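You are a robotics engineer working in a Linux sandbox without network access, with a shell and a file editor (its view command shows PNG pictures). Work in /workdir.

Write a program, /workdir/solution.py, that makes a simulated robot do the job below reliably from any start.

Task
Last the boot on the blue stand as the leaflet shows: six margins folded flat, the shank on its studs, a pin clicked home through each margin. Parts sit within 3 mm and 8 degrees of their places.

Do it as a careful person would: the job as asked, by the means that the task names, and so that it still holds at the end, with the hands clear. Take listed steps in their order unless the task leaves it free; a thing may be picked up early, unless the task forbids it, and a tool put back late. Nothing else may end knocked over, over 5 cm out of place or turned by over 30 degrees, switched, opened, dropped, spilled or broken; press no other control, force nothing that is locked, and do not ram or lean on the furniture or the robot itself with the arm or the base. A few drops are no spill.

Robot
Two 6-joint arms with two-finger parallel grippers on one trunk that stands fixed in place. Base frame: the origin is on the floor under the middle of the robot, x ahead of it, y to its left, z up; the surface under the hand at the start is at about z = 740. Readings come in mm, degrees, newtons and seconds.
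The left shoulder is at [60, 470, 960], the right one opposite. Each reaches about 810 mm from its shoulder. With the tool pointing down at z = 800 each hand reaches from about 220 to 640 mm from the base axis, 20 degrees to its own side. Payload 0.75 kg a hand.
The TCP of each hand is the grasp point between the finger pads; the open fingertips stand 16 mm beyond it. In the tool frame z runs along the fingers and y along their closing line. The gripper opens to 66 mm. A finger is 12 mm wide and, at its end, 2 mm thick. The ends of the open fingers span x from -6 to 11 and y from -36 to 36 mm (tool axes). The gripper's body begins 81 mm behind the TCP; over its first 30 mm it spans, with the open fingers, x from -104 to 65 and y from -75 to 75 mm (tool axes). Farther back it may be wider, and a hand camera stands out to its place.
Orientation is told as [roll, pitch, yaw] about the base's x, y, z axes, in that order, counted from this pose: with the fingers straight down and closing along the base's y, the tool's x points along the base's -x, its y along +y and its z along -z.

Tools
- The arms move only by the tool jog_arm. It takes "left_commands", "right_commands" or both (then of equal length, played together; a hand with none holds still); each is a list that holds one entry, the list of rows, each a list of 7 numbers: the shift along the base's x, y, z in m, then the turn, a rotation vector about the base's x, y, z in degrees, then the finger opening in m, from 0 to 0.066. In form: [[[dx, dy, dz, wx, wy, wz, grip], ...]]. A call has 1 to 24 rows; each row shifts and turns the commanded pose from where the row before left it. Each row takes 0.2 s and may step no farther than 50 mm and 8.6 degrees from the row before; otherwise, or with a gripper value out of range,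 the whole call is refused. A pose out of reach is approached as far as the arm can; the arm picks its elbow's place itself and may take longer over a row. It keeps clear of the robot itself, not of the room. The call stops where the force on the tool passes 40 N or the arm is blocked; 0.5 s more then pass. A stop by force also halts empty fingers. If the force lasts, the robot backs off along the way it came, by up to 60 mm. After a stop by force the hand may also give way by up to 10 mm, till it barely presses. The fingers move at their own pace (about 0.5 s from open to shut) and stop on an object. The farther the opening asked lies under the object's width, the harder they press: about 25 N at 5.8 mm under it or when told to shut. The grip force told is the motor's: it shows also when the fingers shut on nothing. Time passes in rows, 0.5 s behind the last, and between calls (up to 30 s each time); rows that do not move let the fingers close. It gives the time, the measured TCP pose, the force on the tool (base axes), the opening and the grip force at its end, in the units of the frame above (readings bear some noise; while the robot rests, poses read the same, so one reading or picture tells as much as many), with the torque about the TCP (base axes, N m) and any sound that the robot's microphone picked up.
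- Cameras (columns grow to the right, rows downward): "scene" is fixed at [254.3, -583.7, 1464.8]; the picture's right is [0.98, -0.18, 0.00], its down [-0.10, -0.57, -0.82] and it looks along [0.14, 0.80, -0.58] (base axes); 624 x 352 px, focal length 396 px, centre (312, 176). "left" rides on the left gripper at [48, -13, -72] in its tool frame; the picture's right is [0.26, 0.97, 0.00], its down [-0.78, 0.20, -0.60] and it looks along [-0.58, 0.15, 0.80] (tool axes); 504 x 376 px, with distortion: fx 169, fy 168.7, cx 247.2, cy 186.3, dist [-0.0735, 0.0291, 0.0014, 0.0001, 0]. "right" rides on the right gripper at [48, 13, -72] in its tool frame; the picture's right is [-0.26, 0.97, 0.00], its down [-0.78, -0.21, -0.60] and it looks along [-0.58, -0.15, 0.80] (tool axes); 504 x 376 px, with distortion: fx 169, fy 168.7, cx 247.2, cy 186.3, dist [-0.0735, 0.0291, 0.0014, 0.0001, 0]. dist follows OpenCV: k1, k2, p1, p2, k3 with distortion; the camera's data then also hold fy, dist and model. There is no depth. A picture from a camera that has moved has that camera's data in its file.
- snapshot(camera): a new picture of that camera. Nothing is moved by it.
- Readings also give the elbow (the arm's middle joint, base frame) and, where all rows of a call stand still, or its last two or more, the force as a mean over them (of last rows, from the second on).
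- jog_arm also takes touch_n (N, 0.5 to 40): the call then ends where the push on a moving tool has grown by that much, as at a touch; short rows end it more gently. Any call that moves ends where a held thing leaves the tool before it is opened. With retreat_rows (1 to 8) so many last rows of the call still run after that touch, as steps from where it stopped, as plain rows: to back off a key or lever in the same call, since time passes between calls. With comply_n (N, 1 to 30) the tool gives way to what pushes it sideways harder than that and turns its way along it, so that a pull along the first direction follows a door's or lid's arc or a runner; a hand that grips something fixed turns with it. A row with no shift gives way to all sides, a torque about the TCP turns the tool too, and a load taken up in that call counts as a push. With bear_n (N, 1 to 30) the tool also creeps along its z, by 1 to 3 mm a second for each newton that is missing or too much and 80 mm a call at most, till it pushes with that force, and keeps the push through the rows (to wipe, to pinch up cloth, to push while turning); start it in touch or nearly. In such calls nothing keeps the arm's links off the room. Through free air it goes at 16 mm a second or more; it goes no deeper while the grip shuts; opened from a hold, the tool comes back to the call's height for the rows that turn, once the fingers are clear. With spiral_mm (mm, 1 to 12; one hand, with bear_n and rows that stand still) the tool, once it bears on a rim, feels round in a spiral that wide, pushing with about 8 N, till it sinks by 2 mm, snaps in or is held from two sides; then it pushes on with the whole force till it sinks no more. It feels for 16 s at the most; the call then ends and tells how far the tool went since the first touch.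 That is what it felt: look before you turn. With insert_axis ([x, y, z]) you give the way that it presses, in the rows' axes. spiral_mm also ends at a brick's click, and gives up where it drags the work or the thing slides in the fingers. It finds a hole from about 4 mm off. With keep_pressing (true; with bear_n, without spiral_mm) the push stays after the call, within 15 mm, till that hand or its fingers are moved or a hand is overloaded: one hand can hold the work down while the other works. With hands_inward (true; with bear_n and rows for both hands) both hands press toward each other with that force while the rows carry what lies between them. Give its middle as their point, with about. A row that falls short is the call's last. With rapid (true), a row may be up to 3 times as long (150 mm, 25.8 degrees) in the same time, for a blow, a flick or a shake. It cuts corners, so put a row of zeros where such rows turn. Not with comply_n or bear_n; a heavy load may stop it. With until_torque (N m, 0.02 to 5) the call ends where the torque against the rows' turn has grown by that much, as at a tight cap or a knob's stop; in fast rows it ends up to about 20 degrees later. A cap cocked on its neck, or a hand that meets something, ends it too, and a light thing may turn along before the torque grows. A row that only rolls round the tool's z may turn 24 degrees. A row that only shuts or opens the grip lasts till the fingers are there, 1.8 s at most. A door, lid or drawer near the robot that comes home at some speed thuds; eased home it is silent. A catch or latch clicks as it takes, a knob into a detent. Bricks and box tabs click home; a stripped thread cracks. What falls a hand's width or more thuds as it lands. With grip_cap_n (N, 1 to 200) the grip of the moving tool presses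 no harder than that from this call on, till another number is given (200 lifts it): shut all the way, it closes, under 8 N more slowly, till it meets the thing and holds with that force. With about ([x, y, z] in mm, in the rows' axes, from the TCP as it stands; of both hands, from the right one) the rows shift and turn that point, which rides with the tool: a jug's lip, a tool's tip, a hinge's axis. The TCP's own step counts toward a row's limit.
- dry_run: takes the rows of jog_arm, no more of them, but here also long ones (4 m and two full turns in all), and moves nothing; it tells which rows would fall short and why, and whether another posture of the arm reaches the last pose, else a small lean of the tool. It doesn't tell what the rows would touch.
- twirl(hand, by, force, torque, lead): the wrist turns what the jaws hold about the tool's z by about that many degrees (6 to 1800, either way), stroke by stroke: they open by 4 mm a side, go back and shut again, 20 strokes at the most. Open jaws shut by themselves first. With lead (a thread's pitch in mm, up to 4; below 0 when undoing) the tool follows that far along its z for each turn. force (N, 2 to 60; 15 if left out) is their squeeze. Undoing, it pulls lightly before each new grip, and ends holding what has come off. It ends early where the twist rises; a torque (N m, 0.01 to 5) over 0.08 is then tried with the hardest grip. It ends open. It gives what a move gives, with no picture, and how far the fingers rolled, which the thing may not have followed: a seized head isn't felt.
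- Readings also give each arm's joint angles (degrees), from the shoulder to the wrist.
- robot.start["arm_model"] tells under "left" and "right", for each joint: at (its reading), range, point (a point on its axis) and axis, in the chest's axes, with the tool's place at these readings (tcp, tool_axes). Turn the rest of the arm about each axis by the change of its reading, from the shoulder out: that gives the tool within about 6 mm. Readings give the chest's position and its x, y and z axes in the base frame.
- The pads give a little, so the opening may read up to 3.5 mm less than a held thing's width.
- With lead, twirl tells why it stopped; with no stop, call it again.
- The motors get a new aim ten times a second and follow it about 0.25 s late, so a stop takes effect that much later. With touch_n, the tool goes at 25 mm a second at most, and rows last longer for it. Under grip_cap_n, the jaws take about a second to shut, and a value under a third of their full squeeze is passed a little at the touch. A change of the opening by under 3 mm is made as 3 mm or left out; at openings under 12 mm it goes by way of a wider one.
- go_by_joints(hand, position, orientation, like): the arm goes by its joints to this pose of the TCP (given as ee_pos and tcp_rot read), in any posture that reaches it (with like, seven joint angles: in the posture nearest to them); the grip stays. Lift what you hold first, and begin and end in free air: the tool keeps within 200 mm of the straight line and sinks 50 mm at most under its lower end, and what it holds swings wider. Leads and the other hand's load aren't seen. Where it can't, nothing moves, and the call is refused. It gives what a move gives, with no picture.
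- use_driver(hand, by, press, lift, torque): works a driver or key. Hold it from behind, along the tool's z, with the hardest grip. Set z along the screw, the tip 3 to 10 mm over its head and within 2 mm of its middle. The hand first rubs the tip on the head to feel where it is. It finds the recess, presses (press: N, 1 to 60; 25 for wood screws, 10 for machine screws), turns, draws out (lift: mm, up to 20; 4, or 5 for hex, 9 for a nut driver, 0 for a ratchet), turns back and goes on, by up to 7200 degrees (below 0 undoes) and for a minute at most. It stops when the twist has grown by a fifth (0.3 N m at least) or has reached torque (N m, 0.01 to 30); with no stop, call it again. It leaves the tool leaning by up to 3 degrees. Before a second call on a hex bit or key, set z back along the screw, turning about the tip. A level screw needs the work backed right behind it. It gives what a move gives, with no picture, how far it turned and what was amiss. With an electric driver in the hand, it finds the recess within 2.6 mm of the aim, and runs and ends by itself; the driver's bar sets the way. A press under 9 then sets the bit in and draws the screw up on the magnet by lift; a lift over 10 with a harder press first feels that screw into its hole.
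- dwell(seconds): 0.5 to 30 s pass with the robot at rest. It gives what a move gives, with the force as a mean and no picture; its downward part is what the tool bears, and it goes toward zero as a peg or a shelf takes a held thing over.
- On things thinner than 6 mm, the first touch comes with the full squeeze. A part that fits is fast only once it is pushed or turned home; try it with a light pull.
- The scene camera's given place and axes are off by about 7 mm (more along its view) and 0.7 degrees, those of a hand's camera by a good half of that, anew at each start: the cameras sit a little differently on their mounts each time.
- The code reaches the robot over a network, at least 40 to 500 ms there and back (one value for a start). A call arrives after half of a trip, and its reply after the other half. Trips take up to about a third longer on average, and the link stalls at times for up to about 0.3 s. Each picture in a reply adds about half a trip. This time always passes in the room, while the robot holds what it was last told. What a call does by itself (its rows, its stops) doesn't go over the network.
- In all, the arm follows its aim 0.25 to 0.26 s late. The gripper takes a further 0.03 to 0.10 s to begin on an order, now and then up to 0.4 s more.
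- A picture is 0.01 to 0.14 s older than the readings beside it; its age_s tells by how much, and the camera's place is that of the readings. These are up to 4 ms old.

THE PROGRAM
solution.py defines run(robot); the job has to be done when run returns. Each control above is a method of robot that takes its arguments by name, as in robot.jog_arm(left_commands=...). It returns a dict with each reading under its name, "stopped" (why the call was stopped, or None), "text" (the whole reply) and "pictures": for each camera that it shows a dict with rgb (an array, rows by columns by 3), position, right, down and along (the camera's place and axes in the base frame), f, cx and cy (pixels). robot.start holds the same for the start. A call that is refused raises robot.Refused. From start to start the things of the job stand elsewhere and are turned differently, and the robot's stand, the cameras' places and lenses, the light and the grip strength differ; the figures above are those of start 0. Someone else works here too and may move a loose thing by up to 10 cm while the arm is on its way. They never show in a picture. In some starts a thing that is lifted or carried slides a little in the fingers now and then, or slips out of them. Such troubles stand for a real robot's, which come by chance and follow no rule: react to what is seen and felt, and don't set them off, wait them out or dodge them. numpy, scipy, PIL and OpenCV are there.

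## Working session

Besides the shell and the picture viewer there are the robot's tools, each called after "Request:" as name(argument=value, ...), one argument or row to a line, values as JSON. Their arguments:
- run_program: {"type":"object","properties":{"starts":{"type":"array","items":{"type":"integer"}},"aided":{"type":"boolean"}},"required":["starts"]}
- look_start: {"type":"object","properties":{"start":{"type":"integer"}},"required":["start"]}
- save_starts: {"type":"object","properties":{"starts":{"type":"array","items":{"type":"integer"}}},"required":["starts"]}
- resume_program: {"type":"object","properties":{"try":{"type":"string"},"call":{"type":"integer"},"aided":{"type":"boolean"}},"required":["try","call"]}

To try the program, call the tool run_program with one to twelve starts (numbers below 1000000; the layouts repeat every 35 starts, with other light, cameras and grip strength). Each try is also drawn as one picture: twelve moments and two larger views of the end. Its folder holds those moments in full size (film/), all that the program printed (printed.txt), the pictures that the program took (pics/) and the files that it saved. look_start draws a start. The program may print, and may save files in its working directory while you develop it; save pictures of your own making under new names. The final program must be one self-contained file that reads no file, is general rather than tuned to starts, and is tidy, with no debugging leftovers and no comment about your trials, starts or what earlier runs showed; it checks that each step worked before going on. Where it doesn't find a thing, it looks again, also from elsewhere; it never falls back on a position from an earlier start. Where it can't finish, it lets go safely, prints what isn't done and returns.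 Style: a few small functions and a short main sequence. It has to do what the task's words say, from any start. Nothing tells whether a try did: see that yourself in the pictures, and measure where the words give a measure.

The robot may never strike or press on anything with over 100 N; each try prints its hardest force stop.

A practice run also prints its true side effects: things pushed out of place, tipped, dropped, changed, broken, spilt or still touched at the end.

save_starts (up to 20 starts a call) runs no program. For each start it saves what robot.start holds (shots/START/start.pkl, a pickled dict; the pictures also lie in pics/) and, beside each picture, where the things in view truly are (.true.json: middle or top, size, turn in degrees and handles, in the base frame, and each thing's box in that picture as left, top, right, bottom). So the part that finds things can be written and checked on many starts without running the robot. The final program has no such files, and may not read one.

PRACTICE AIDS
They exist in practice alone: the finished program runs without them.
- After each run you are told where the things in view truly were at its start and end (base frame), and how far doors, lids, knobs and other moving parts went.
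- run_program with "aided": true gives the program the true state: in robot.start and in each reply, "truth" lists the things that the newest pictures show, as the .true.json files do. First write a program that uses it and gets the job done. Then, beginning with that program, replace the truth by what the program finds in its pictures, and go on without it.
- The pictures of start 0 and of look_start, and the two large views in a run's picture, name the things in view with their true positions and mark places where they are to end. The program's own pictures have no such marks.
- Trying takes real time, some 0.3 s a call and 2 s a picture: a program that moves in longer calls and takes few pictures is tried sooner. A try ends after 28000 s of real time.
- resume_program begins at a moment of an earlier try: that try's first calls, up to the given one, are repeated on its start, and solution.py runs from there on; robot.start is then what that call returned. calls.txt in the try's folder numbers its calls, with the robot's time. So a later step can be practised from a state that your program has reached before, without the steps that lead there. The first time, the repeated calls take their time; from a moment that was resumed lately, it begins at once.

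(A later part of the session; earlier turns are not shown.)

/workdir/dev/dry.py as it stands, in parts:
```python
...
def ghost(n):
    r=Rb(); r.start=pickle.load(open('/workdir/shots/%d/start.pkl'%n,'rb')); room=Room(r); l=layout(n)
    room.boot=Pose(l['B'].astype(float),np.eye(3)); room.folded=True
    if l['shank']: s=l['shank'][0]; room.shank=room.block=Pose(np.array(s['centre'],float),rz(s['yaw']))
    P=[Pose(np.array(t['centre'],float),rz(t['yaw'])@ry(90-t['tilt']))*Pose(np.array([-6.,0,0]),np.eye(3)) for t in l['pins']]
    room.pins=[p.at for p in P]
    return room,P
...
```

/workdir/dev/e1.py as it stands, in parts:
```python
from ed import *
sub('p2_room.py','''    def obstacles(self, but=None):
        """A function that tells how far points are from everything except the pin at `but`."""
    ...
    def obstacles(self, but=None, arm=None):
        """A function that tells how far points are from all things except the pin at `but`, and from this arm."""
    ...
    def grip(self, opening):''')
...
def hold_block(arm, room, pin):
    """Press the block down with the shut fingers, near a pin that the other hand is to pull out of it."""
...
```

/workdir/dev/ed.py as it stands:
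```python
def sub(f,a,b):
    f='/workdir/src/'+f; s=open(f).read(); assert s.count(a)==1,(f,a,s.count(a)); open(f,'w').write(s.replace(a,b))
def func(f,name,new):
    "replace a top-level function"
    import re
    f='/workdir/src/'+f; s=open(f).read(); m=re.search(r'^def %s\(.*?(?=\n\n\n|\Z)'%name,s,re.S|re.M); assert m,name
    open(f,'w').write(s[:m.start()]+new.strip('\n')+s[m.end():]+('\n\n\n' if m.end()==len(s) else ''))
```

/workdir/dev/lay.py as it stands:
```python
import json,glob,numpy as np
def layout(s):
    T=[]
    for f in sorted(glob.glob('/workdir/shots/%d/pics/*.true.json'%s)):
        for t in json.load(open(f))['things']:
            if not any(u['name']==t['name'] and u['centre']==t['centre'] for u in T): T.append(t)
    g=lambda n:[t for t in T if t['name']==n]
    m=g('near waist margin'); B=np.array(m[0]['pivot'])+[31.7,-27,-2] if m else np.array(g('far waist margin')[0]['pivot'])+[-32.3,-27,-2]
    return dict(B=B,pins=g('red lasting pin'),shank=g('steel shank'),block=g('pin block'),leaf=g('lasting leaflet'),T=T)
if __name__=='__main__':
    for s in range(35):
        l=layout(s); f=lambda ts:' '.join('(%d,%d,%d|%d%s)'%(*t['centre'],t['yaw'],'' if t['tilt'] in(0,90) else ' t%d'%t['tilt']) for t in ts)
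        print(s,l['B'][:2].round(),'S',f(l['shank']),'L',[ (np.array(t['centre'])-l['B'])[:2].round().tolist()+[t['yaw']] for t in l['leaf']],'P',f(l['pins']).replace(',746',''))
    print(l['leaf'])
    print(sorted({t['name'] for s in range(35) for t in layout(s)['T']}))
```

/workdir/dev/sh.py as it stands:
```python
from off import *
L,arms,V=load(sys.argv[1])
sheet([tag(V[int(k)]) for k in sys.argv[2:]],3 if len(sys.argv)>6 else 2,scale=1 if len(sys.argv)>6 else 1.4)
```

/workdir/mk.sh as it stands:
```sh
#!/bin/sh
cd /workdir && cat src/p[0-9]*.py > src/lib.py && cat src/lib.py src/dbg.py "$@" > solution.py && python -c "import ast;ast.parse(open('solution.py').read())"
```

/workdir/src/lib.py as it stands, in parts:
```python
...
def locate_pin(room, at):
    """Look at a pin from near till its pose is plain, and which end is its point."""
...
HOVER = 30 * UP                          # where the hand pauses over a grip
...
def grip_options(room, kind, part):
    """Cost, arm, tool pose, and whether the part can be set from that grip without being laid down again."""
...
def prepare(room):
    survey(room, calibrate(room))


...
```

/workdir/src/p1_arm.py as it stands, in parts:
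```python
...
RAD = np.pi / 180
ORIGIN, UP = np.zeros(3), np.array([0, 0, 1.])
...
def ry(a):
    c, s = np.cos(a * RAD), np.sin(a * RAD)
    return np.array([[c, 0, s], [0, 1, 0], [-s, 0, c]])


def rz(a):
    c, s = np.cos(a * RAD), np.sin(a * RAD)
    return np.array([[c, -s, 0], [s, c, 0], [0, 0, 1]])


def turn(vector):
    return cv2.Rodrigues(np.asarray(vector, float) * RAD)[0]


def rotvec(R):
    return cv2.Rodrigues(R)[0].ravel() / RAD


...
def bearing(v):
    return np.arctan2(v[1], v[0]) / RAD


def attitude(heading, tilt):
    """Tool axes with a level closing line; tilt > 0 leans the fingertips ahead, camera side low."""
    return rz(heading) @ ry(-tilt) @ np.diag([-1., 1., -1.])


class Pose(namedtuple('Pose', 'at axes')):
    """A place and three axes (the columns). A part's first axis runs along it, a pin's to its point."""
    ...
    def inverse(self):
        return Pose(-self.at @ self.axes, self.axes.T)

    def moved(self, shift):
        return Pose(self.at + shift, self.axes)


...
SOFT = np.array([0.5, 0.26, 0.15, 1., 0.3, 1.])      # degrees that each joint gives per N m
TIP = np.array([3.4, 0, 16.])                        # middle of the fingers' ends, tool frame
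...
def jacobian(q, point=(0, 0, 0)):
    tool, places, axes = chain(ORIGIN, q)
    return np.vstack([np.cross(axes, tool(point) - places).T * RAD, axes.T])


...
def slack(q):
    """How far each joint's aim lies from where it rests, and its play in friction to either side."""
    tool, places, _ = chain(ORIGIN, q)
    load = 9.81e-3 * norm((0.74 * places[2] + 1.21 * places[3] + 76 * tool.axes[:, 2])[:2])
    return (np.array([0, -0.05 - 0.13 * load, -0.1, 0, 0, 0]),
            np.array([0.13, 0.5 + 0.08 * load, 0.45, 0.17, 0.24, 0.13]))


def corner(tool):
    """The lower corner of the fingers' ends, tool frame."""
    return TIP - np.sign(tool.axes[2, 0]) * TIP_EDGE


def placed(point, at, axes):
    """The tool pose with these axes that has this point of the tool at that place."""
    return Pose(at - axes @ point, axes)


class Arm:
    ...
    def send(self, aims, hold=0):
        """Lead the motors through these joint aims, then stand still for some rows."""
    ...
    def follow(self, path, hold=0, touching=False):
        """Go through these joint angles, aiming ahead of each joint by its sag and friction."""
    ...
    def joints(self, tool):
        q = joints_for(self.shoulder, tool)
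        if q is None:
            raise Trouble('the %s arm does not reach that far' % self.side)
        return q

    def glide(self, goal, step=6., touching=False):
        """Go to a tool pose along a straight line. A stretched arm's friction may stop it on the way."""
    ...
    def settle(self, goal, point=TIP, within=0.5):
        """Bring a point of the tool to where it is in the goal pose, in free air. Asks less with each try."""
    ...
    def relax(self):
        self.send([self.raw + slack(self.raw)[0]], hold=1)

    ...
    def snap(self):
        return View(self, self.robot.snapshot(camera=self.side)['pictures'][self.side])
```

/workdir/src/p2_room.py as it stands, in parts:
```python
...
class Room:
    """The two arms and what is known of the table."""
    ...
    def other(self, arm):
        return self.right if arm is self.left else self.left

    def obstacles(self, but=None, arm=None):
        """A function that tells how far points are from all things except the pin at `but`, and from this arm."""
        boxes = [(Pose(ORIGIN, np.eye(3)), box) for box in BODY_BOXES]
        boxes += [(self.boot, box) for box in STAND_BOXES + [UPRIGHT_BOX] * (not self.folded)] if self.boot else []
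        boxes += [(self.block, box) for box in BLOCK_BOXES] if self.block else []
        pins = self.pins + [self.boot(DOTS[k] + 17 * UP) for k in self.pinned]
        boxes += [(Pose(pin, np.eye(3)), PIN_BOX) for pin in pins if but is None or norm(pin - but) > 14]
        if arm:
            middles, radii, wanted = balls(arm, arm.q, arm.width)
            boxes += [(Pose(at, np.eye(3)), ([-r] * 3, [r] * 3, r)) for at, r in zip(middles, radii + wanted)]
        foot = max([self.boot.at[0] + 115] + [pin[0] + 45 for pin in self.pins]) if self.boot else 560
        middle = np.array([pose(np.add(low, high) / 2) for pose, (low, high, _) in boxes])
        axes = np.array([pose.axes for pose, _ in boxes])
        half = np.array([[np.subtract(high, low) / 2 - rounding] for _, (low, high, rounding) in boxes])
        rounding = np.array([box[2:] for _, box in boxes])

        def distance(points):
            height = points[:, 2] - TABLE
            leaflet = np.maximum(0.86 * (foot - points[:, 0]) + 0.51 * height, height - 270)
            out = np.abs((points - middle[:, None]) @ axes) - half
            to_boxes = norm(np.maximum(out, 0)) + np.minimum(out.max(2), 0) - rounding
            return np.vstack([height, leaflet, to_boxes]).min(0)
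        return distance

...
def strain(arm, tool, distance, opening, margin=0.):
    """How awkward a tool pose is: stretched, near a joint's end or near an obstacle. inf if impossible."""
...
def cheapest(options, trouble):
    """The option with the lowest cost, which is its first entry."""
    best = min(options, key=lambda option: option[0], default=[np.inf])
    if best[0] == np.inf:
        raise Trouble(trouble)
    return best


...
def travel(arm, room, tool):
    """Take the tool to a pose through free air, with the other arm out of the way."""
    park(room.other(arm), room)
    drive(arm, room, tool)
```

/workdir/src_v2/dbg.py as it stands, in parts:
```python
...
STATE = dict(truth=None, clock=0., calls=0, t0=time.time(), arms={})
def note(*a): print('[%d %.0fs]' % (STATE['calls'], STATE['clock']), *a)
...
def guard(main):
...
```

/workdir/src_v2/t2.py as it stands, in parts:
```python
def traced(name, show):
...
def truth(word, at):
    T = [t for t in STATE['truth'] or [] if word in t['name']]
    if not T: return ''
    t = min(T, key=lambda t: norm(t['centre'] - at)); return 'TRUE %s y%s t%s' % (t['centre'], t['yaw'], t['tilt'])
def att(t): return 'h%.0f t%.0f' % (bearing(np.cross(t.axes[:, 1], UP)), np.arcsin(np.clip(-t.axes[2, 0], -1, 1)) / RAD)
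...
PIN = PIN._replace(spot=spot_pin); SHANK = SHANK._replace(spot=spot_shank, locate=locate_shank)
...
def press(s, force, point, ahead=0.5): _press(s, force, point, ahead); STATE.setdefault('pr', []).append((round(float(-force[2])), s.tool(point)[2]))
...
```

```bash
cd /workdir/dev && python - <<'EOF'
from ed import *
sub('p2_room.py','zip(middles, radii + wanted)','zip(middles, radii + 2 * wanted)')
EOF
cd .. && cat > src/t3.py <<'EOF'
traced('hold_block', lambda r, arm, room, pin: '%s %s at %s F %s' % (arm.side, att(arm.tool), arm.tool(TIP).round(1), STATE['force']))
def heave(self, goal, force, point):
    q = self.joints(goal); sag, play = slack(q)
    self.send([q - self.error[:6] + sag + np.sign(q - self.q) * play + SOFT * (jacobian(q, point)[:3].T @ force) / RAD / 1000], hold=1)
def main(robot):
    room = Room(robot); prepare(room); room.folded = True
    at = max(room.pins, key=lambda p: p[2])
    part = locate_pin(room, at); kind = PIN
    c, arm, tool, ready = cheapest(grip_options(room, PIN, part), 'none')
    arm.opening = 26.
    travel(arm, room, tool.moved(HOVER))
    seen = kind.spot(arm.snap(), part, rz(bearing(part.axes[:, 0])))
    tool = tool.moved(seen.at - part.at)
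    arm.glide(tool.moved(10 * UP)); arm.settle(tool.moved(10 * UP)); arm.glide(tool.moved(UP), step=3, touching=True); arm.settle(tool, within=0.6)
    helper = room.other(arm)
    hold_block(helper, room, seen.at)
    arm.grip(0); arm.relax(); arm.snap()
    start = arm.tool; mouth = start.inverse()(seen.at - 12 * UP); z0 = start(mouth)[2]
    note('gripped', att(start), arm.width)
    for name, axis, amp in (('twist', UP, 18), ('pitch', start.axes[:, 1], 9), ('roll', np.cross(start.axes[:, 1], UP), 7)):
        for k in range(7):
            a = amp * (-1) ** k * (k < 6)
            at = np.r_[start(mouth)[:2], arm.tool(mouth)[2] + 1]
            heave(arm, placed(mouth, at, turn(axis * a) @ start.axes), 15 * UP, mouth)
            r = STATE['reply']
            note(name, a, (arm.tool(mouth) - start(mouth)).round(1), 'rot', rotvec(arm.tool.axes @ start.axes.T).round(1), 'F', STATE['force'], 'w', arm.width, 'helper', r[helper.side + '_ee_pos'], r[helper.side + '_wrist_force'])
            if arm.tool(mouth)[2] - z0 > 15: break
        arm.snap(); note(truth('lasting pin', arm.tool.at))
        if arm.tool(mouth)[2] - z0 > 15: break
    arm.relax(); helper.snap()
run = guard(main)
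EOF
./mk.sh src/t2.py src/t3.py
```

```text
(no output)
```

Request:
run_program(
  starts=[64],
  aided=true,
)

```text
start 64: the program ran to its end; ended at 168 s after 84 calls; force stops 0; side effects: lasting block is still touched; picture: runs/024_start64/film.png
truly, at the start (base frame, mm): steel shank middle [443.0, 80.0, 762.0], turned -90.0 degrees; red lasting pin middle [423.0, 4.0, 746.0], turned 140.0 degrees; red lasting pin middle [281.0, 90.0, 746.0], turned 82.0 degrees; red lasting pin middle [535.0, -8.0, 746.0], turned 118.0 degrees; red lasting pin middle [340.0, 50.0, 764.0], turned 38.0 degrees; red lasting pin middle [527.0, 159.0, 746.0], turned -1.0 degrees; red lasting pin middle [291.0, 146.0, 746.0], turned 63.0 degrees; near heel margin middle [384.0, 377.0, 926.0], turned to 77.1 degrees (shut 0.0, open 80.0); near waist margin middle [380.0, 324.0, 926.0], turned to 75.9 degrees (shut 0.0, open 80.0); far heel margin middle [442.0, 377.0, 926.0], turned to 74.5 degrees (shut 0.0, open 80.0); far waist margin middle [446.0, 324.0, 926.0], turned to 74.1 degrees (shut 0.0, open 80.0); near ball margin middle [374.0, 271.0, 926.0], turned to 77.9 degrees (shut 0.0, open 80.0); far ball margin middle [450.0, 271.0, 926.0], turned to 76.6 degrees (shut 0.0, open 80.0); press bar middle [288.0, -445.0, 746.0], turned -90.0 degrees; brass wing nut middle [528.0, -385.0, 750.0], turned -110.0 degrees; orange heel lift middle [320.0, -630.0, 744.0], turned -83.0 degrees
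truly, at the end (base frame, mm): steel shank middle [444.0, 78.0, 762.0], turned -87.0 degrees; red lasting pin middle [423.0, 4.0, 746.0], turned 140.0 degrees; red lasting pin middle [281.0, 90.0, 746.0], turned 82.0 degrees; red lasting pin middle [344.0, 46.0, 765.0], turned 41.0 degrees; red lasting pin middle [527.0, 159.0, 746.0], turned -1.0 degrees; red lasting pin middle [291.0, 146.0, 746.0], turned 63.0 degrees; pin block middle [400.0, 80.0, 750.0], turned -87.0 degrees; orange heel lift middle [410.0, -170.0, 744.0], turned -88.0 degrees; black top piece middle [498.0, -170.0, 744.0], turned -98.0 degrees; near ball margin middle [374.0, 271.0, 926.0], turned to 77.9 degrees (shut 0.0, open 80.0); far ball margin middle [450.0, 271.0, 926.0], turned to 76.6 degrees (shut 0.0, open 80.0); near waist margin middle [380.0, 324.0, 926.0], turned to 75.9 degrees (shut 0.0, open 80.0); cream heel lift middle [500.0, -260.0, 744.0], turned -100.0 degrees; lasting leaflet middle [697.0, 61.0, 873.0], turned -89.0 degrees; far waist margin middle [446.0, 324.0, 926.0], turned to 74.1 degrees (shut 0.0, open 80.0); near heel margin middle [384.0, 377.0, 926.0], turned to 77.1 degrees (shut 0.0, open 80.0)
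truly, parts that move: near heel margin turns from 0 (shut) to 80 (open) degrees: 77.1 at the start, 77.1 to 77.1 on the way, 77.1 at the end; near waist margin turns from 0 (shut) to 80 (open) degrees: 75.9 at the start, 75.9 to 75.9 on the way, 75.9 at the end; far heel margin turns from 0 (shut) to 80 (open) degrees: 74.5 at the start, 74.5 to 74.5 on the way, 74.5 at the end; far waist margin turns from 0 (shut) to 80 (open) degrees: 74.1 at the start, 74.1 to 74.1 on the way, 74.1 at the end; near ball margin turns from 0 (shut) to 80 (open) degrees: 77.9 at the start, 77.9 to 77.9 on the way, 77.9 at the end; far ball margin turns from 0 (shut) to 80 (open) degrees: 76.6 at the start, 76.6 to 76.6 on the way, 76.6 at the end
y-4 e-90 shaft [0.0, 0.0, 0.0, 0.0] TRUE [340.0, 50.0, 764.0] y38.0 t1
[64 139s] spot_pin v29 by [-0.  -0.3 -1. ] 
[76 159s]   touch right [761.9]
[77 161s] hold_block right h100 t65 at [367.2  46.  766.1] F [-2.7, -2.6, 22.0]
[80 164s] gripped h-3 t34 10.4
[81 166s] TEXT ['stopped in row 4 (left hand): the held thing left the tool; the commanded pose is now the measured one']
[81 166s] twist 18 [ 4.7 -8.3 18.9] rot [-1.5 -1.4 17.1] F [-1.5, 8.6, 0.4] w 0.0 helper [370.2, 33.2, 776.2] [1.0, 0.0, 0.9]
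[82 166s] TRUE [344.0, 46.0, 765.0] y41.0 t3
[84 167s] END real 104 s, cpu 13 s, 33 pictures
```

```bash
cd /workdir && grep '^\[' runs/024_start64/printed.txt | cut -c1-220 | tail -n +6
```

```text
[62 134s] locate_pin v28 [340.8  50.8 771.1] y-4 e-90 shaft [0.0, 0.0, 0.0, 0.0] TRUE [340.0, 50.0, 764.0] y38.0 t1
[64 139s] spot_pin v29 by [-0.  -0.3 -1. ] 
[76 159s]   touch right [761.9]
[77 161s] hold_block right h100 t65 at [367.2  46.  766.1] F [-2.7, -2.6, 22.0]
[80 164s] gripped h-3 t34 10.4
[81 166s] TEXT ['stopped in row 4 (left hand): the held thing left the tool; the commanded pose is now the measured one']
[81 166s] twist 18 [ 4.7 -8.3 18.9] rot [-1.5 -1.4 17.1] F [-1.5, 8.6, 0.4] w 0.0 helper [370.2, 33.2, 776.2] [1.0, 0.0, 0.9]
[82 166s] TRUE [344.0, 46.0, 765.0] y41.0 t3
[84 167s] END real 104 s, cpu 13 s, 33 pictures
```

```bash
cd /workdir && cat > src/t3.py <<'EOF'
def main(robot):
    room = Room(robot); prepare(room); room.folded = True
    at = max(room.pins, key=lambda p: p[2])
    part = locate_pin(room, at); kind = PIN; arm = room.left
    tool = placed(TIP, part.at - 6.5 * UP, attitude(0, 22)); tool = tool.moved(-1.5 * tool.axes[:, 0])
    arm.opening = 26.
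    travel(arm, room, tool.moved(HOVER))
    seen = kind.spot(arm.snap(), part, rz(bearing(part.axes[:, 0])))
    tool = tool.moved(seen.at - part.at)
    arm.glide(tool.moved(10 * UP)); arm.settle(tool.moved(10 * UP)); arm.glide(tool.moved(UP), step=3, touching=True); arm.settle(tool, within=0.6)
    arm.grip(0); arm.snap()
    start = arm.tool; rim = seen.at + [5.7, 0, -10.5]; point = start.inverse()(rim)
    note('gripped', att(start), arm.width)
    for a in range(10, 71, 10):
        arm.follow([arm.joints(placed(point, rim + a / 30 * UP, ry(b) @ start.axes)) for b in (a - 5, a)], touching=True)
        arm.snap()
        note(a, (arm.tool(point) - rim).round(1), att(arm.tool), 'F', STATE['force'], 'w', arm.width, truth('lasting pin', arm.tool.at), truth('block', arm.tool.at))
    for k in range(2):
        arm.glide(arm.tool.moved(8 * UP), step=3); arm.snap()
        note('up', (arm.tool(point) - rim).round(1), att(arm.tool), 'F', STATE['force'], 'w', arm.width, truth('lasting pin', arm.tool.at), truth('block', arm.tool.at))
run = guard(main)
EOF
./mk.sh src/t2.py src/t3.py
```

```text
(no output)
```

Request:
run_program(
  starts=[64],
  aided=true,
)

```text
start 64: the program ran to its end; ended at 155 s after 81 calls; force stops 0; side effects: none; picture: runs/025_start64/film.png
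truly, at the start (base frame, mm): steel shank middle [443.0, 80.0, 762.0], turned -90.0 degrees; red lasting pin middle [423.0, 4.0, 746.0], turned 140.0 degrees; red lasting pin middle [281.0, 90.0, 746.0], turned 82.0 degrees; red lasting pin middle [535.0, -8.0, 746.0], turned 118.0 degrees; red lasting pin middle [340.0, 50.0, 764.0], turned 38.0 degrees; red lasting pin middle [527.0, 159.0, 746.0], turned -1.0 degrees; red lasting pin middle [291.0, 146.0, 746.0], turned 63.0 degrees; near heel margin middle [384.0, 377.0, 926.0], turned to 77.1 degrees (shut 0.0, open 80.0); near waist margin middle [380.0, 324.0, 926.0], turned to 75.9 degrees (shut 0.0, open 80.0); far heel margin middle [442.0, 377.0, 926.0], turned to 74.5 degrees (shut 0.0, open 80.0); far waist margin middle [446.0, 324.0, 926.0], turned to 74.1 degrees (shut 0.0, open 80.0); near ball margin middle [374.0, 271.0, 926.0], turned to 77.9 degrees (shut 0.0, open 80.0); far ball margin middle [450.0, 271.0, 926.0], turned to 76.6 degrees (shut 0.0, open 80.0); press bar middle [288.0, -445.0, 746.0], turned -90.0 degrees; brass wing nut middle [528.0, -385.0, 750.0], turned -110.0 degrees; orange heel lift middle [320.0, -630.0, 744.0], turned -83.0 degrees
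truly, at the end (base frame, mm): steel shank middle [476.0, 48.0, 762.0], turned -122.0 degrees; red lasting pin middle [413.0, -9.0, 746.0], turned -129.0 degrees; red lasting pin middle [281.0, 90.0, 746.0], turned 82.0 degrees; red lasting pin middle [535.0, -8.0, 746.0], turned 118.0 degrees; red lasting pin middle [291.0, 146.0, 746.0], turned 63.0 degrees; pin block middle [444.0, 66.0, 750.0], turned -104.0 degrees; orange heel lift middle [410.0, -170.0, 744.0], turned -88.0 degrees; black top piece middle [498.0, -170.0, 744.0], turned -98.0 degrees; near ball margin middle [374.0, 271.0, 926.0], turned to 77.9 degrees (shut 0.0, open 80.0); press bar middle [288.0, -445.0, 746.0], turned -90.0 degrees; brown heel lift middle [319.0, -260.0, 744.0], turned -100.0 degrees; lasting leaflet middle [697.0, 61.0, 873.0], turned -89.0 degrees; cream heel lift middle [500.0, -260.0, 744.0], turned -100.0 degrees; orange heel lift middle [320.0, -630.0, 744.0], turned -83.0 degrees; far heel margin middle [442.0, 377.0, 926.0], turned to 74.5 degrees (shut 0.0, open 80.0); brass wing nut middle [528.0, -385.0, 750.0], turned -110.0 degrees
truly, parts that move: near heel margin turns from 0 (shut) to 80 (open) degrees: 77.1 at the start, 77.1 to 77.1 on the way, 77.1 at the end; near waist margin turns from 0 (shut) to 80 (open) degrees: 75.9 at the start, 75.9 to 75.9 on the way, 75.9 at the end; far heel margin turns from 0 (shut) to 80 (open) degrees: 74.5 at the start, 74.5 to 74.5 on the way, 74.5 at the end; far waist margin turns from 0 (shut) to 80 (open) degrees: 74.1 at the start, 74.1 to 74.1 on the way, 74.1 at the end; near ball margin turns from 0 (shut) to 80 (open) degrees: 77.9 at the start, 77.9 to 77.9 on the way, 77.9 at the end; far ball margin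 turns from 0 (shut) to 80 (open) degrees: 76.6 at the start, 76.6 to 76.6 on the way, 76.6 at the end
0.0] y-104.0 t0
Traceback (most recent call last):
  File "solution.py", line 1420, in run
    try: main(Spy(robot))
         ~~~~^^^^^^^^^^^^
  File "solution.py", line 1506, in main
    arm.follow([arm.joints(placed(point, rim + a / 30 * UP, ry(b) @ start.axes)) for b in (a - 5, a)], touching=True)
                ~~~~~~~~~~^^^^^^^^^^^^^^^^^^^^^^^^^^^^^^^^^^^^^^^^^^^^^^^^^^^^^^
  File "solution.py", line 217, in joints
    raise Trouble('the %s arm does not reach that far' % self.side)
<run_path>.Trouble: the left arm does not reach that far

[81 155s] END real 101 s, cpu 12 s, 36 pictures
```

```bash
cd /workdir && grep '^\[' runs/025_start64/printed.txt | cut -c1-220 | tail -n +6; cd dev; python sh.py 025_start64 30 31 32 33 34 35 36 37 39
```

```text
[62 134s] locate_pin v28 [340.5  50.8 770.8] y-6 e-90 shaft [0.0, 0.0, 0.0, 0.0] TRUE [340.0, 50.0, 764.0] y38.0 t1
[64 139s] spot_pin v29 by [-0.   0.3 -0.7] 
[71 146s] gripped h0 t22 11.4
[73 148s] 10 [-1.5  1.4 -0.9] h-0 t12 F [-11.0, 17.3, 2.8] w 11.4 TRUE [342.0, 51.0, 765.0] y33.0 t1 TRUE [403.0, 77.0, 750.0] y-95.0 t0
[75 150s] 20 [-0.9  0.4 -0.6] h-0 t2 F [-12.2, 18.0, 2.7] w 11.3 TRUE [346.0, 51.0, 766.0] y29.0 t2 TRUE [407.0, 72.0, 750.0] y-98.0 t0
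[76 151s] TEXT ['stopped in row 2 (left hand): the held thing left the tool; the commanded pose is now the measured one']
[77 151s] 30 [-0.4  0.6  0.1] h-0 t-4 F [8.8, -10.0, -0.3] w 0.0 TRUE [380.0, 50.0, 766.0] y24.0 t2 TRUE [444.0, 66.0, 750.0] y-104.0 t0
[79 153s] 40 [ 2.5 -2.6  9.4] h0 t-17 F [-17.8, 18.7, 2.2] w 0.0 TRUE [380.0, 50.0, 766.0] y24.0 t2 TRUE [444.0, 66.0, 750.0] y-104.0 t0
[81 155s] 50 [ 2.3 -2.2  8.5] h0 t-27 F [-20.9, 21.6, 3.0] w 0.0 TRUE [380.0, 50.0, 766.0] y24.0 t2 TRUE [444.0, 66.0, 750.0] y-104.0 t0
[81 155s] END real 101 s, cpu 12 s, 36 picturesTraceback (most recent call last):
  File "/workdir/dev/sh.py", line 3, in <module>
    sheet([tag(V[int(k)]) for k in sys.argv[2:]],3 if len(sys.argv)>6 else 2,scale=1 if len(sys.argv)>6 else 1.4)
               ~^^^^^^^^
IndexError: list index out of range
```

View /workdir/v/a.png

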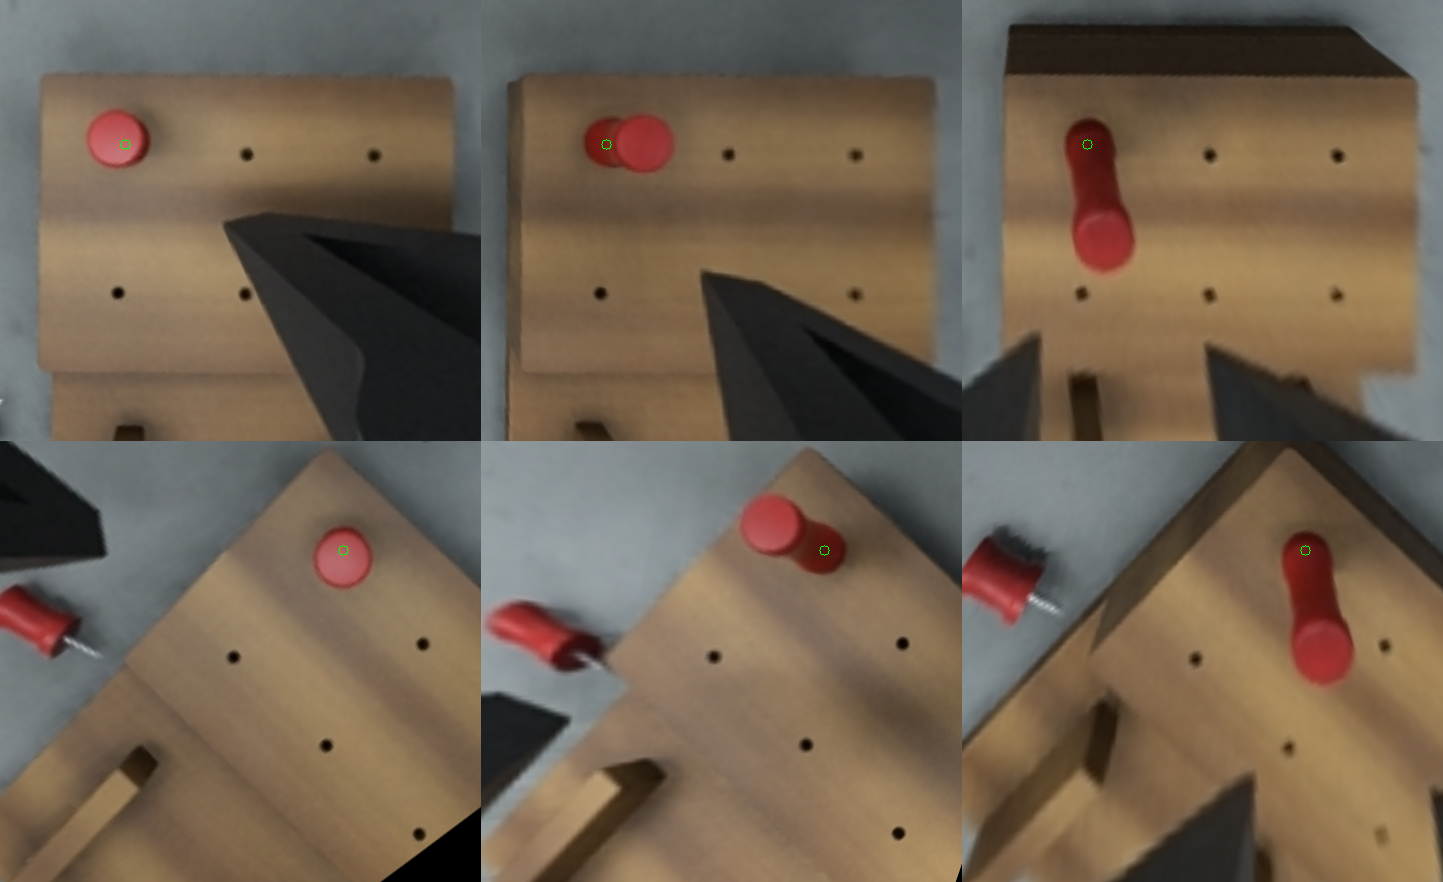

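```bash
cd /workdir/dev && cat > r3.py <<'EOF'
from dry import *
for n in (29,17):
    room,P=ghost(n); p=max(P,key=lambda p:p.at[2]); p=Pose(p.at*[1,1,0]+[0,0,770.5],ry(90)); d=room.obstacles(but=p.at)
    for arm in room.arms:
      for h in (-90,90):
        for t in (-20,-10,0,10,20,35):
            tool=placed(TIP,p.at-7*UP,attitude(h,t)); rim=p.at+[5.7,0,-10.5]; pt=tool.inverse()(rim)
            print(n,arm.side,h,t,[round(strain(arm,placed(pt,rim+3*UP,ry(a)@tool.axes),d,11),1) for a in (-40,-30,-20,0,20,30,40,50)])
EOF
timeout 300 python r3.py | sed 's/np.float64//g'
```

```text
29 left -90 -20 [(54.0), (8.5), (0.7), (4.2), inf, inf, inf, inf]
29 left -90 -10 [(48.5), (5.8), (0.0), (0.7), (6.1), inf, inf, inf]
29 left -90 0 [(46.7), (4.9), (0.0), (0.0), (1.8), (5.1), inf, inf]
29 left -90 10 [(48.2), (5.8), (0.0), (0.0), (0.0), (1.3), (4.4), inf]
29 left -90 20 [(53.6), (11.4), (3.7), (0.0), (0.0), (0.0), (0.9), (5.1)]
29 left -90 35 [inf, inf, inf, (0.2), (3.0), inf, inf, inf]
29 left 90 -20 [(54.4), (11.7), (9.6), (5.9), inf, inf, inf, inf]
29 left 90 -10 [(48.5), (6.7), inf, (0.5), inf, inf, inf, inf]
29 left 90 0 [(46.7), inf, inf, (0.0), (1.3), (4.4), inf, inf]
29 left 90 10 [(48.6), inf, inf, (0.3), (5.2), inf, inf, inf]
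29 left 90 20 [(59.3), inf, inf, (3.4), inf, inf, inf, inf]
29 left 90 35 [inf, inf, (14.6), inf, inf, inf, inf, inf]
29 right -90 -20 [(54.0), inf, (3.5), (0.0), (3.1), (8.1), inf, inf]
29 right -90 -10 [(48.5), inf, (6.7), (1.9), (11.9), inf, inf, inf]
29 right -90 0 [inf, inf, (8.7), (7.2), inf, inf, inf, inf]
29 right -90 10 [inf, inf, (12.7), inf, inf, inf, inf, inf]
29 right -90 20 [inf, inf, inf, inf, inf, inf, inf, inf]
29 right -90 35 [inf, inf, inf, inf, inf, inf, inf, inf]
29 right 90 -20 [inf, inf, inf, inf, inf, inf, inf, inf]
29 right 90 -10 [(55.2), (14.0), (14.0), inf, inf, inf, inf, inf]
29 right 90 0 [(47.5), (6.3), (2.7), (9.4), inf, inf, inf, inf]
29 right 90 10 [(48.2), (5.8), (0.1), (2.6), inf, inf, inf, inf]
29 right 90 20 [(53.3), (8.6), (0.0), (0.1), (3.9), (11.2), inf, inf]
29 right 90 35 [inf, inf, inf, (0.0), (0.1), (1.1), (3.5), inf]
17 left -90 -20 [inf, inf, inf, inf, inf, inf, inf, inf]
17 left -90 -10 [(56.8), inf, inf, inf, inf, inf, inf, inf]
17 left -90 0 [(48.0), (8.1), (6.9), inf, inf, inf, inf, inf]
17 left -90 10 [(48.2), (6.1), (2.3), inf, inf, inf, inf, inf]
17 left -90 20 [(55.8), (9.5), (2.8), inf, inf, inf, inf, inf]
17 left -90 35 [inf, inf, inf, inf, inf, inf, inf, inf]
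17 left 90 -20 [(60.0), (19.3), inf, inf, inf, inf, inf, inf]
17 left 90 -10 [inf, (8.6), inf, inf, inf, inf, inf, inf]
17 left 90 0 [inf, (7.5), inf, inf, inf, inf, inf, inf]
17 left 90 10 [inf, (17.1), inf, inf, inf, inf, inf, inf]
17 left 90 20 [inf, inf, inf, inf, inf, inf, inf, inf]
17 left 90 35 [inf, inf, inf, inf, inf, inf, inf, inf]
17 right -90 -20 [inf, (9.0), (0.8), (9.2), inf, inf, inf, inf]
17 right -90 -10 [inf, (6.9), (3.5), inf, inf, inf, inf, inf]
17 right -90 0 [inf, (9.9), (12.6), inf, inf, inf, inf, inf]
17 right -90 10 [inf, inf, inf, inf, inf, inf, inf, inf]
17 right -90 20 [inf, inf, inf, inf, inf, inf, inf, inf]
17 right -90 35 [inf, inf, inf, inf, inf, inf, inf, inf]
17 right 90 -20 [inf, inf, inf, inf, inf, inf, inf, inf]
17 right 90 -10 [inf, inf, inf, inf, inf, inf, inf, inf]
17 right 90 0 [(50.1), (11.2), inf, inf, inf, inf, inf, inf]
17 right 90 10 [(48.6), (7.3), (4.5), inf, inf, inf, inf, inf]
17 right 90 20 [(54.9), (8.9), (1.1), (11.9), inf, inf, inf, inf]
17 right 90 35 [inf, inf, (2.1), (2.8), inf, inf, inf, inf]
```

```bash
cd /workdir && sed -i 's/attitude(0, 22)); tool = tool.moved(-1.5 \* tool.axes\[:, 0\])/attitude(-90, 18)); tool = tool.moved(-2 * tool.axes[:, 0])/; s/range(10, 71, 10)/range(10, 51, 10)/; s/rim = seen.at + \[5.7, 0, -10.5\]/rim = seen.at + [8, 0, -8.5]/' src/t3.py && ./mk.sh src/t2.py src/t3.py && tail -22 solution.py | head -8
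```

```text
run = guard(main)
def main(robot):
    room = Room(robot); prepare(room); room.folded = True
    at = max(room.pins, key=lambda p: p[2])
    part = locate_pin(room, at); kind = PIN; arm = room.left
    tool = placed(TIP, part.at - 6.5 * UP, attitude(-90, 18)); tool = tool.moved(-2 * tool.axes[:, 0])
    arm.opening = 26.
    travel(arm, room, tool.moved(HOVER))
```

Request:
run_program(
  starts=[64],
  aided=true,
)

```text
start 64: the program ran to its end; ended at 169 s after 87 calls; force stops 0; side effects: lasting pin3 is still touched; picture: runs/026_start64/film.png
truly, at the start (base frame, mm): steel shank middle [443.0, 80.0, 762.0], turned -90.0 degrees; red lasting pin middle [423.0, 4.0, 746.0], turned 140.0 degrees; red lasting pin middle [281.0, 90.0, 746.0], turned 82.0 degrees; red lasting pin middle [535.0, -8.0, 746.0], turned 118.0 degrees; red lasting pin middle [340.0, 50.0, 764.0], turned 38.0 degrees; red lasting pin middle [527.0, 159.0, 746.0], turned -1.0 degrees; red lasting pin middle [291.0, 146.0, 746.0], turned 63.0 degrees; near heel margin middle [384.0, 377.0, 926.0], turned to 77.1 degrees (shut 0.0, open 80.0); near waist margin middle [380.0, 324.0, 926.0], turned to 75.9 degrees (shut 0.0, open 80.0); far heel margin middle [442.0, 377.0, 926.0], turned to 74.5 degrees (shut 0.0, open 80.0); far waist margin middle [446.0, 324.0, 926.0], turned to 74.1 degrees (shut 0.0, open 80.0); near ball margin middle [374.0, 271.0, 926.0], turned to 77.9 degrees (shut 0.0, open 80.0); far ball margin middle [450.0, 271.0, 926.0], turned to 76.6 degrees (shut 0.0, open 80.0); press bar middle [288.0, -445.0, 746.0], turned -90.0 degrees; brass wing nut middle [528.0, -385.0, 750.0], turned -110.0 degrees; orange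 heel lift middle [320.0, -630.0, 744.0], turned -83.0 degrees
truly, at the end (base frame, mm): steel shank middle [480.0, 64.0, 759.0], turned -123.0 degrees; red lasting pin middle [387.0, -44.0, 746.0], turned 53.0 degrees; red lasting pin middle [281.0, 90.0, 746.0], turned 82.0 degrees; red lasting pin middle [535.0, -8.0, 746.0], turned 118.0 degrees; red lasting pin middle [352.0, 48.0, 800.0], turned -3.0 degrees; red lasting pin middle [291.0, 146.0, 746.0], turned 63.0 degrees; pin block middle [408.0, 37.0, 772.0], turned -122.0 degrees; orange heel lift middle [410.0, -170.0, 744.0], turned -88.0 degrees; near ball margin middle [374.0, 271.0, 926.0], turned to 77.9 degrees (shut 0.0, open 80.0); black top piece middle [498.0, -170.0, 744.0], turned -98.0 degrees; near waist margin middle [380.0, 324.0, 926.0], turned to 75.9 degrees (shut 0.0, open 80.0); press bar middle [288.0, -445.0, 746.0], turned -90.0 degrees; brown heel lift middle [319.0, -260.0, 744.0], turned -100.0 degrees; lasting leaflet middle [697.0, 61.0, 873.0], turned -89.0 degrees; cream heel lift middle [500.0, -260.0, 744.0], turned -100.0 degrees; orange heel lift middle [320.0, -630.0, 744.0], turned -83.0 degrees
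truly, parts that move: near heel margin turns from 0 (shut) to 80 (open) degrees: 77.1 at the start, 77.1 to 77.1 on the way, 77.1 at the end; near waist margin turns from 0 (shut) to 80 (open) degrees: 75.9 at the start, 75.9 to 75.9 on the way, 75.9 at the end; far heel margin turns from 0 (shut) to 80 (open) degrees: 74.5 at the start, 74.5 to 74.5 on the way, 74.5 at the end; far waist margin turns from 0 (shut) to 80 (open) degrees: 74.1 at the start, 74.1 to 74.1 on the way, 74.1 at the end; near ball margin turns from 0 (shut) to 80 (open) degrees: 77.9 at the start, 77.9 to 77.9 on the way, 77.9 at the end; far ball margin turns from 0 (shut) to 80 (open) degrees: 76.6 at the start, 76.6 to 76.6 on the way, 76.6 at the end
[ 2.5 -4.2  8.9] h-90 t14 F [-18.1, 12.0, 10.6] w 15.1 TRUE [348.0, 46.0, 777.0] y-1.0 t20 TRUE [408.0, 34.0, 757.0] y-128.0 t8
[83 165s] 50 [ 2.8 -3.9 11.4] h-90 t12 F [-21.1, 15.1, 13.0] w 16.4 TRUE [349.0, 47.0, 779.0] y-1.0 t25 TRUE [409.0, 35.0, 758.0] y-128.0 t9
[85 167s] up [ 5.1 -4.4 23.8] h-90 t12 F [6.0, -5.6, -3.9] w 14.4 TRUE [351.0, 46.0, 794.0] y-1.0 t35 TRUE [409.0, 36.0, 768.0] y-123.0 t21
[87 168s] up [ 6.  -3.5 29.5] h-90 t12 F [21.2, -17.4, -6.6] w 12.2 TRUE [352.0, 48.0, 800.0] y-3.0 t41 TRUE [408.0, 37.0, 772.0] y-122.0 t26
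[87 168s] END real 116 s, cpu 12 s, 38 pictures
```

```bash
cd /workdir && grep '^\[' runs/026_start64/printed.txt | cut -c1-220 | tail -n +6; cd dev; python sh.py 026_start64 30 31 32 33 34 35 36 37
```

```text
[63 142s] locate_pin v28 [340.8  51.2 770.4] y-178 e-90 shaft [0.0, 0.0, 0.0, 0.0] TRUE [340.0, 50.0, 764.0] y38.0 t1
[66 150s] spot_pin v29 by [ 0.   0.7 -0.2] 
[73 157s] gripped h-90 t18 11.1
[75 159s] 10 [1.  0.3 1.6] h-90 t18 F [-13.3, 13.2, 4.1] w 11.4 TRUE [343.0, 50.0, 769.0] y-2.0 t4 TRUE [406.0, 36.0, 753.0] y-130.0 t3
[77 160s] 20 [ 1.5 -1.8  3.8] h-90 t17 F [-15.7, 12.7, 5.3] w 12.1 TRUE [345.0, 49.0, 772.0] y-2.0 t11 TRUE [407.0, 36.0, 754.0] y-129.0 t5
[79 162s] 30 [ 2.6 -2.6  7. ] h-90 t16 F [-17.2, 12.8, 8.6] w 13.4 TRUE [347.0, 48.0, 775.0] y-1.0 t16 TRUE [408.0, 35.0, 756.0] y-128.0 t7
[81 163s] 40 [ 2.5 -4.2  8.9] h-90 t14 F [-18.1, 12.0, 10.6] w 15.1 TRUE [348.0, 46.0, 777.0] y-1.0 t20 TRUE [408.0, 34.0, 757.0] y-128.0 t8
[83 165s] 50 [ 2.8 -3.9 11.4] h-90 t12 F [-21.1, 15.1, 13.0] w 16.4 TRUE [349.0, 47.0, 779.0] y-1.0 t25 TRUE [409.0, 35.0, 758.0] y-128.0 t9
[85 167s] up [ 5.1 -4.4 23.8] h-90 t12 F [6.0, -5.6, -3.9] w 14.4 TRUE [351.0, 46.0, 794.0] y-1.0 t35 TRUE [409.0, 36.0, 768.0] y-123.0 t21
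[87 168s] up [ 6.  -3.5 29.5] h-90 t12 F [21.2, -17.4, -6.6] w 12.2 TRUE [352.0, 48.0, 800.0] y-3.0 t41 TRUE [408.0, 37.0, 772.0] y-122.0 t26
[87 168s] END real 116 s, cpu 12 s, 38 pictures
```

```bash
cd /workdir && cat > src/t3.py <<'EOF'
traced('hold_block', lambda r, arm, room, pin: '%s %s at %s F %s' % (arm.side, att(arm.tool), arm.tool(TIP).round(1), STATE['force']))
def main(robot):
    room = Room(robot); prepare(room); room.folded = True
    at = max(room.pins, key=lambda p: p[2])
    part = locate_pin(room, at); kind = PIN; arm = room.left
    tool = placed(TIP, part.at - 5.5 * UP, attitude(-30, 35)); tool = tool.moved(-3.5 * tool.axes[:, 0])
    arm.opening = 26.
    travel(arm, room, tool.moved(HOVER))
    seen = kind.spot(arm.snap(), part, rz(bearing(part.axes[:, 0])))
    tool = tool.moved(seen.at - part.at)
    arm.glide(tool.moved(10 * UP)); arm.settle(tool.moved(10 * UP)); arm.glide(tool.moved(UP), step=3, touching=True); arm.settle(tool, within=0.6)
    helper = room.other(arm)
    hold_block(helper, room, seen.at)
    helper.press(-24 * UP, corner(helper.tool))
    arm.grip(0); arm.relax(); arm.snap()
    start = arm.tool; mouth = start.inverse()(seen.at); z0 = start(mouth)[2]
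    note('gripped', att(start), arm.width)
    for f in (8, 12, 12, 16, 16, 16, 20, 20, 20, 24, 24, 24, 28, 28):
        arm.press(f * UP, mouth); arm.send([], hold=20)
        r = STATE['reply']; arm.snap()
        note(f, (arm.tool(mouth) - start(mouth)).round(1), 'F', STATE['force'], 'w', arm.width, 'helper', r[helper.side + '_ee_pos'], r[helper.side + '_wrist_force'], truth('lasting pin', arm.tool.at), truth('block', arm.tool.at))
        if arm.tool(mouth)[2] - z0 > 15 or arm.width < 5: break
    arm.relax(); helper.snap()
run = guard(main)
EOF
./mk.sh src/t2.py src/t3.py
```

```text
(no output)
```

Request:
run_program(
  starts=[64],
  aided=true,
)

```text
start 64: the program ran to its end; ended at 239 s after 114 calls; force stops 0; side effects: lasting block is still touched; lasting pin3 is still touched; picture: runs/027_start64/film.png
truly, at the start (base frame, mm): steel shank middle [443.0, 80.0, 762.0], turned -90.0 degrees; red lasting pin middle [423.0, 4.0, 746.0], turned 140.0 degrees; red lasting pin middle [281.0, 90.0, 746.0], turned 82.0 degrees; red lasting pin middle [535.0, -8.0, 746.0], turned 118.0 degrees; red lasting pin middle [340.0, 50.0, 764.0], turned 38.0 degrees; red lasting pin middle [527.0, 159.0, 746.0], turned -1.0 degrees; red lasting pin middle [291.0, 146.0, 746.0], turned 63.0 degrees; near heel margin middle [384.0, 377.0, 926.0], turned to 77.1 degrees (shut 0.0, open 80.0); near waist margin middle [380.0, 324.0, 926.0], turned to 75.9 degrees (shut 0.0, open 80.0); far heel margin middle [442.0, 377.0, 926.0], turned to 74.5 degrees (shut 0.0, open 80.0); far waist margin middle [446.0, 324.0, 926.0], turned to 74.1 degrees (shut 0.0, open 80.0); near ball margin middle [374.0, 271.0, 926.0], turned to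 77.9 degrees (shut 0.0, open 80.0); far ball margin middle [450.0, 271.0, 926.0], turned to 76.6 degrees (shut 0.0, open 80.0); press bar middle [288.0, -445.0, 746.0], turned -90.0 degrees; brass wing nut middle [528.0, -385.0, 750.0], turned -110.0 degrees; orange heel lift middle [320.0, -630.0, 744.0], turned -83.0 degrees
truly, at the end (base frame, mm): steel shank middle [445.0, 80.0, 762.0], turned -90.0 degrees; red lasting pin middle [423.0, 4.0, 746.0], turned 140.0 degrees; red lasting pin middle [281.0, 90.0, 746.0], turned 82.0 degrees; red lasting pin middle [535.0, -8.0, 746.0], turned 118.0 degrees; red lasting pin middle [350.0, 38.0, 801.0], turned 33.0 degrees; red lasting pin middle [527.0, 159.0, 746.0], turned -1.0 degrees; red lasting pin middle [291.0, 146.0, 746.0], turned 63.0 degrees; pin block middle [400.0, 80.0, 750.0], turned -90.0 degrees; orange heel lift middle [410.0, -170.0, 744.0], turned -88.0 degrees; black top piece middle [498.0, -170.0, 744.0], turned -98.0 degrees; near ball margin middle [374.0, 271.0, 926.0], turned to 77.9 degrees (shut 0.0, open 80.0); far ball margin middle [450.0, 271.0, 926.0], turned to 76.6 degrees (shut 0.0, open 80.0); brown heel lift middle [319.0, -260.0, 744.0], turned -100.0 degrees; near waist margin middle [380.0, 324.0, 926.0], turned to 75.9 degrees (shut 0.0, open 80.0); far waist margin middle [446.0, 324.0, 926.0], turned to 74.1 degrees (shut 0.0, open 80.0); cream heel lift middle [500.0, -260.0, 744.0], turned -100.0 degrees
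truly, parts that move: near heel margin turns from 0 (shut) to 80 (open) degrees: 77.1 at the start, 77.1 to 77.1 on the way, 77.1 at the end; near waist margin turns from 0 (shut) to 80 (open) degrees: 75.9 at the start, 75.9 to 75.9 on the way, 75.9 at the end; far heel margin turns from 0 (shut) to 80 (open) degrees: 74.5 at the start, 74.5 to 74.5 on the way, 74.5 at the end; far waist margin turns from 0 (shut) to 80 (open) degrees: 74.1 at the start, 74.1 to 74.1 on the way, 74.1 at the end; near ball margin turns from 0 (shut) to 80 (open) degrees: 77.9 at the start, 77.9 to 77.9 on the way, 77.9 at the end; far ball margin turns from 0 (shut) to 80 (open) degrees: 76.6 at the start, 76.6 to 76.6 on the way, 76.6 at the end
98.0, 80.0, 750.0] y-90.0 t0
[106 224s] 20 [1.5 1.2 7. ] F [1.4, -4.5, -24.9] w 10.7 helper [370.1, 35.4, 775.7] [0.1, -1.1, 27.7] TRUE [341.0, 49.0, 771.0] y38.0 t2 TRUE [399.0, 80.0, 750.0] y-90.0 t0
[109 231s] 20 [1.9 1.2 8. ] F [1.9, -5.1, -25.3] w 10.7 helper [370.4, 35.5, 775.7] [-1.0, 0.1, 26.5] TRUE [342.0, 50.0, 771.0] y38.0 t2 TRUE [399.0, 80.0, 750.0] y-90.0 t0
[112 237s] 24 [ 9.5 -9.9 37.1] F [0.4, 0.3, -7.9] w 10.7 helper [370.8, 35.1, 775.6] [-0.8, -0.6, 26.6] TRUE [349.0, 38.0, 801.0] y33.0 t2 TRUE [400.0, 80.0, 750.0] y-90.0 t0
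[114 239s] END real 183 s, cpu 13 s, 42 pictures
```

```bash
cd /workdir && grep '^\[' runs/027_start64/printed.txt | cut -c1-240 | tail -n +6
```

```text
[63 142s] locate_pin v28 [340.9  51.6 770.1] y-179 e-90 shaft [0.0, 0.0, 0.0, 0.0] TRUE [340.0, 50.0, 764.0] y38.0 t1
[65 146s] spot_pin v29 by [ 0.  0. -1.] 
[77 167s]   touch right [762.9]
[78 168s] hold_block right h101 t66 at [366.3  48.  767.1] F [-3.1, -1.8, 22.3]
[82 172s] gripped h-29 t35 10.7
[85 178s] 8 [0.1 0.3 0.6] F [1.8, -3.7, -15.3] w 10.7 helper [370.8, 34.9, 775.7] [-4.2, -5.0, 27.7] TRUE [340.0, 48.0, 765.0] y38.0 t0 TRUE [397.0, 80.0, 750.0] y-89.0 t0
[88 185s] 12 [-0.1  0.6  1.2] F [3.2, -7.6, -16.6] w 10.7 helper [370.8, 35.0, 775.7] [-3.1, -3.7, 26.4] TRUE [340.0, 49.0, 765.0] y38.0 t1 TRUE [398.0, 80.0, 750.0] y-89.0 t0
[91 192s] 12 [0.1 0.6 2. ] F [0.6, -4.8, -19.2] w 10.7 helper [370.4, 35.0, 775.7] [-0.7, -2.5, 28.3] TRUE [340.0, 49.0, 766.0] y38.0 t1 TRUE [398.0, 80.0, 750.0] y-89.0 t0
[94 198s] 16 [0.4 0.9 3. ] F [3.3, -5.6, -21.9] w 10.7 helper [370.3, 35.2, 775.7] [-0.8, -2.1, 26.2] TRUE [340.0, 49.0, 767.0] y38.0 t1 TRUE [398.0, 80.0, 750.0] y-89.0 t0
[97 205s] 16 [0.7 0.9 4. ] F [0.7, -2.6, -21.3] w 10.7 helper [370.1, 35.3, 775.7] [-0.2, -1.4, 26.8] TRUE [341.0, 49.0, 768.0] y38.0 t1 TRUE [398.0, 80.0, 750.0] y-90.0 t0
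[100 211s] 16 [0.7 1.2 4.9] F [2.2, -3.8, -21.5] w 10.7 helper [370.0, 35.4, 775.7] [-1.0, -1.1, 26.8] TRUE [341.0, 49.0, 769.0] y38.0 t1 TRUE [398.0, 80.0, 750.0] y-90.0 t0
[103 218s] 20 [1.3 1.3 6. ] F [4.3, -6.8, -25.9] w 10.7 helper [370.1, 35.4, 775.7] [-0.2, -1.1, 26.0] TRUE [341.0, 49.0, 770.0] y38.0 t2 TRUE [398.0, 80.0, 750.0] y-90.0 t0
[106 224s] 20 [1.5 1.2 7. ] F [1.4, -4.5, -24.9] w 10.7 helper [370.1, 35.4, 775.7] [0.1, -1.1, 27.7] TRUE [341.0, 49.0, 771.0] y38.0 t2 TRUE [399.0, 80.0, 750.0] y-90.0 t0
[109 231s] 20 [1.9 1.2 8. ] F [1.9, -5.1, -25.3] w 10.7 helper [370.4, 35.5, 775.7] [-1.0, 0.1, 26.5] TRUE [342.0, 50.0, 771.0] y38.0 t2 TRUE [399.0, 80.0, 750.0] y-90.0 t0
[112 237s] 24 [ 9.5 -9.9 37.1] F [0.4, 0.3, -7.9] w 10.7 helper [370.8, 35.1, 775.6] [-0.8, -0.6, 26.6] TRUE [349.0, 38.0, 801.0] y33.0 t2 TRUE [400.0, 80.0, 750.0] y-90.0 t0
[114 239s] END real 183 s, cpu 13 s, 42 pictures
```

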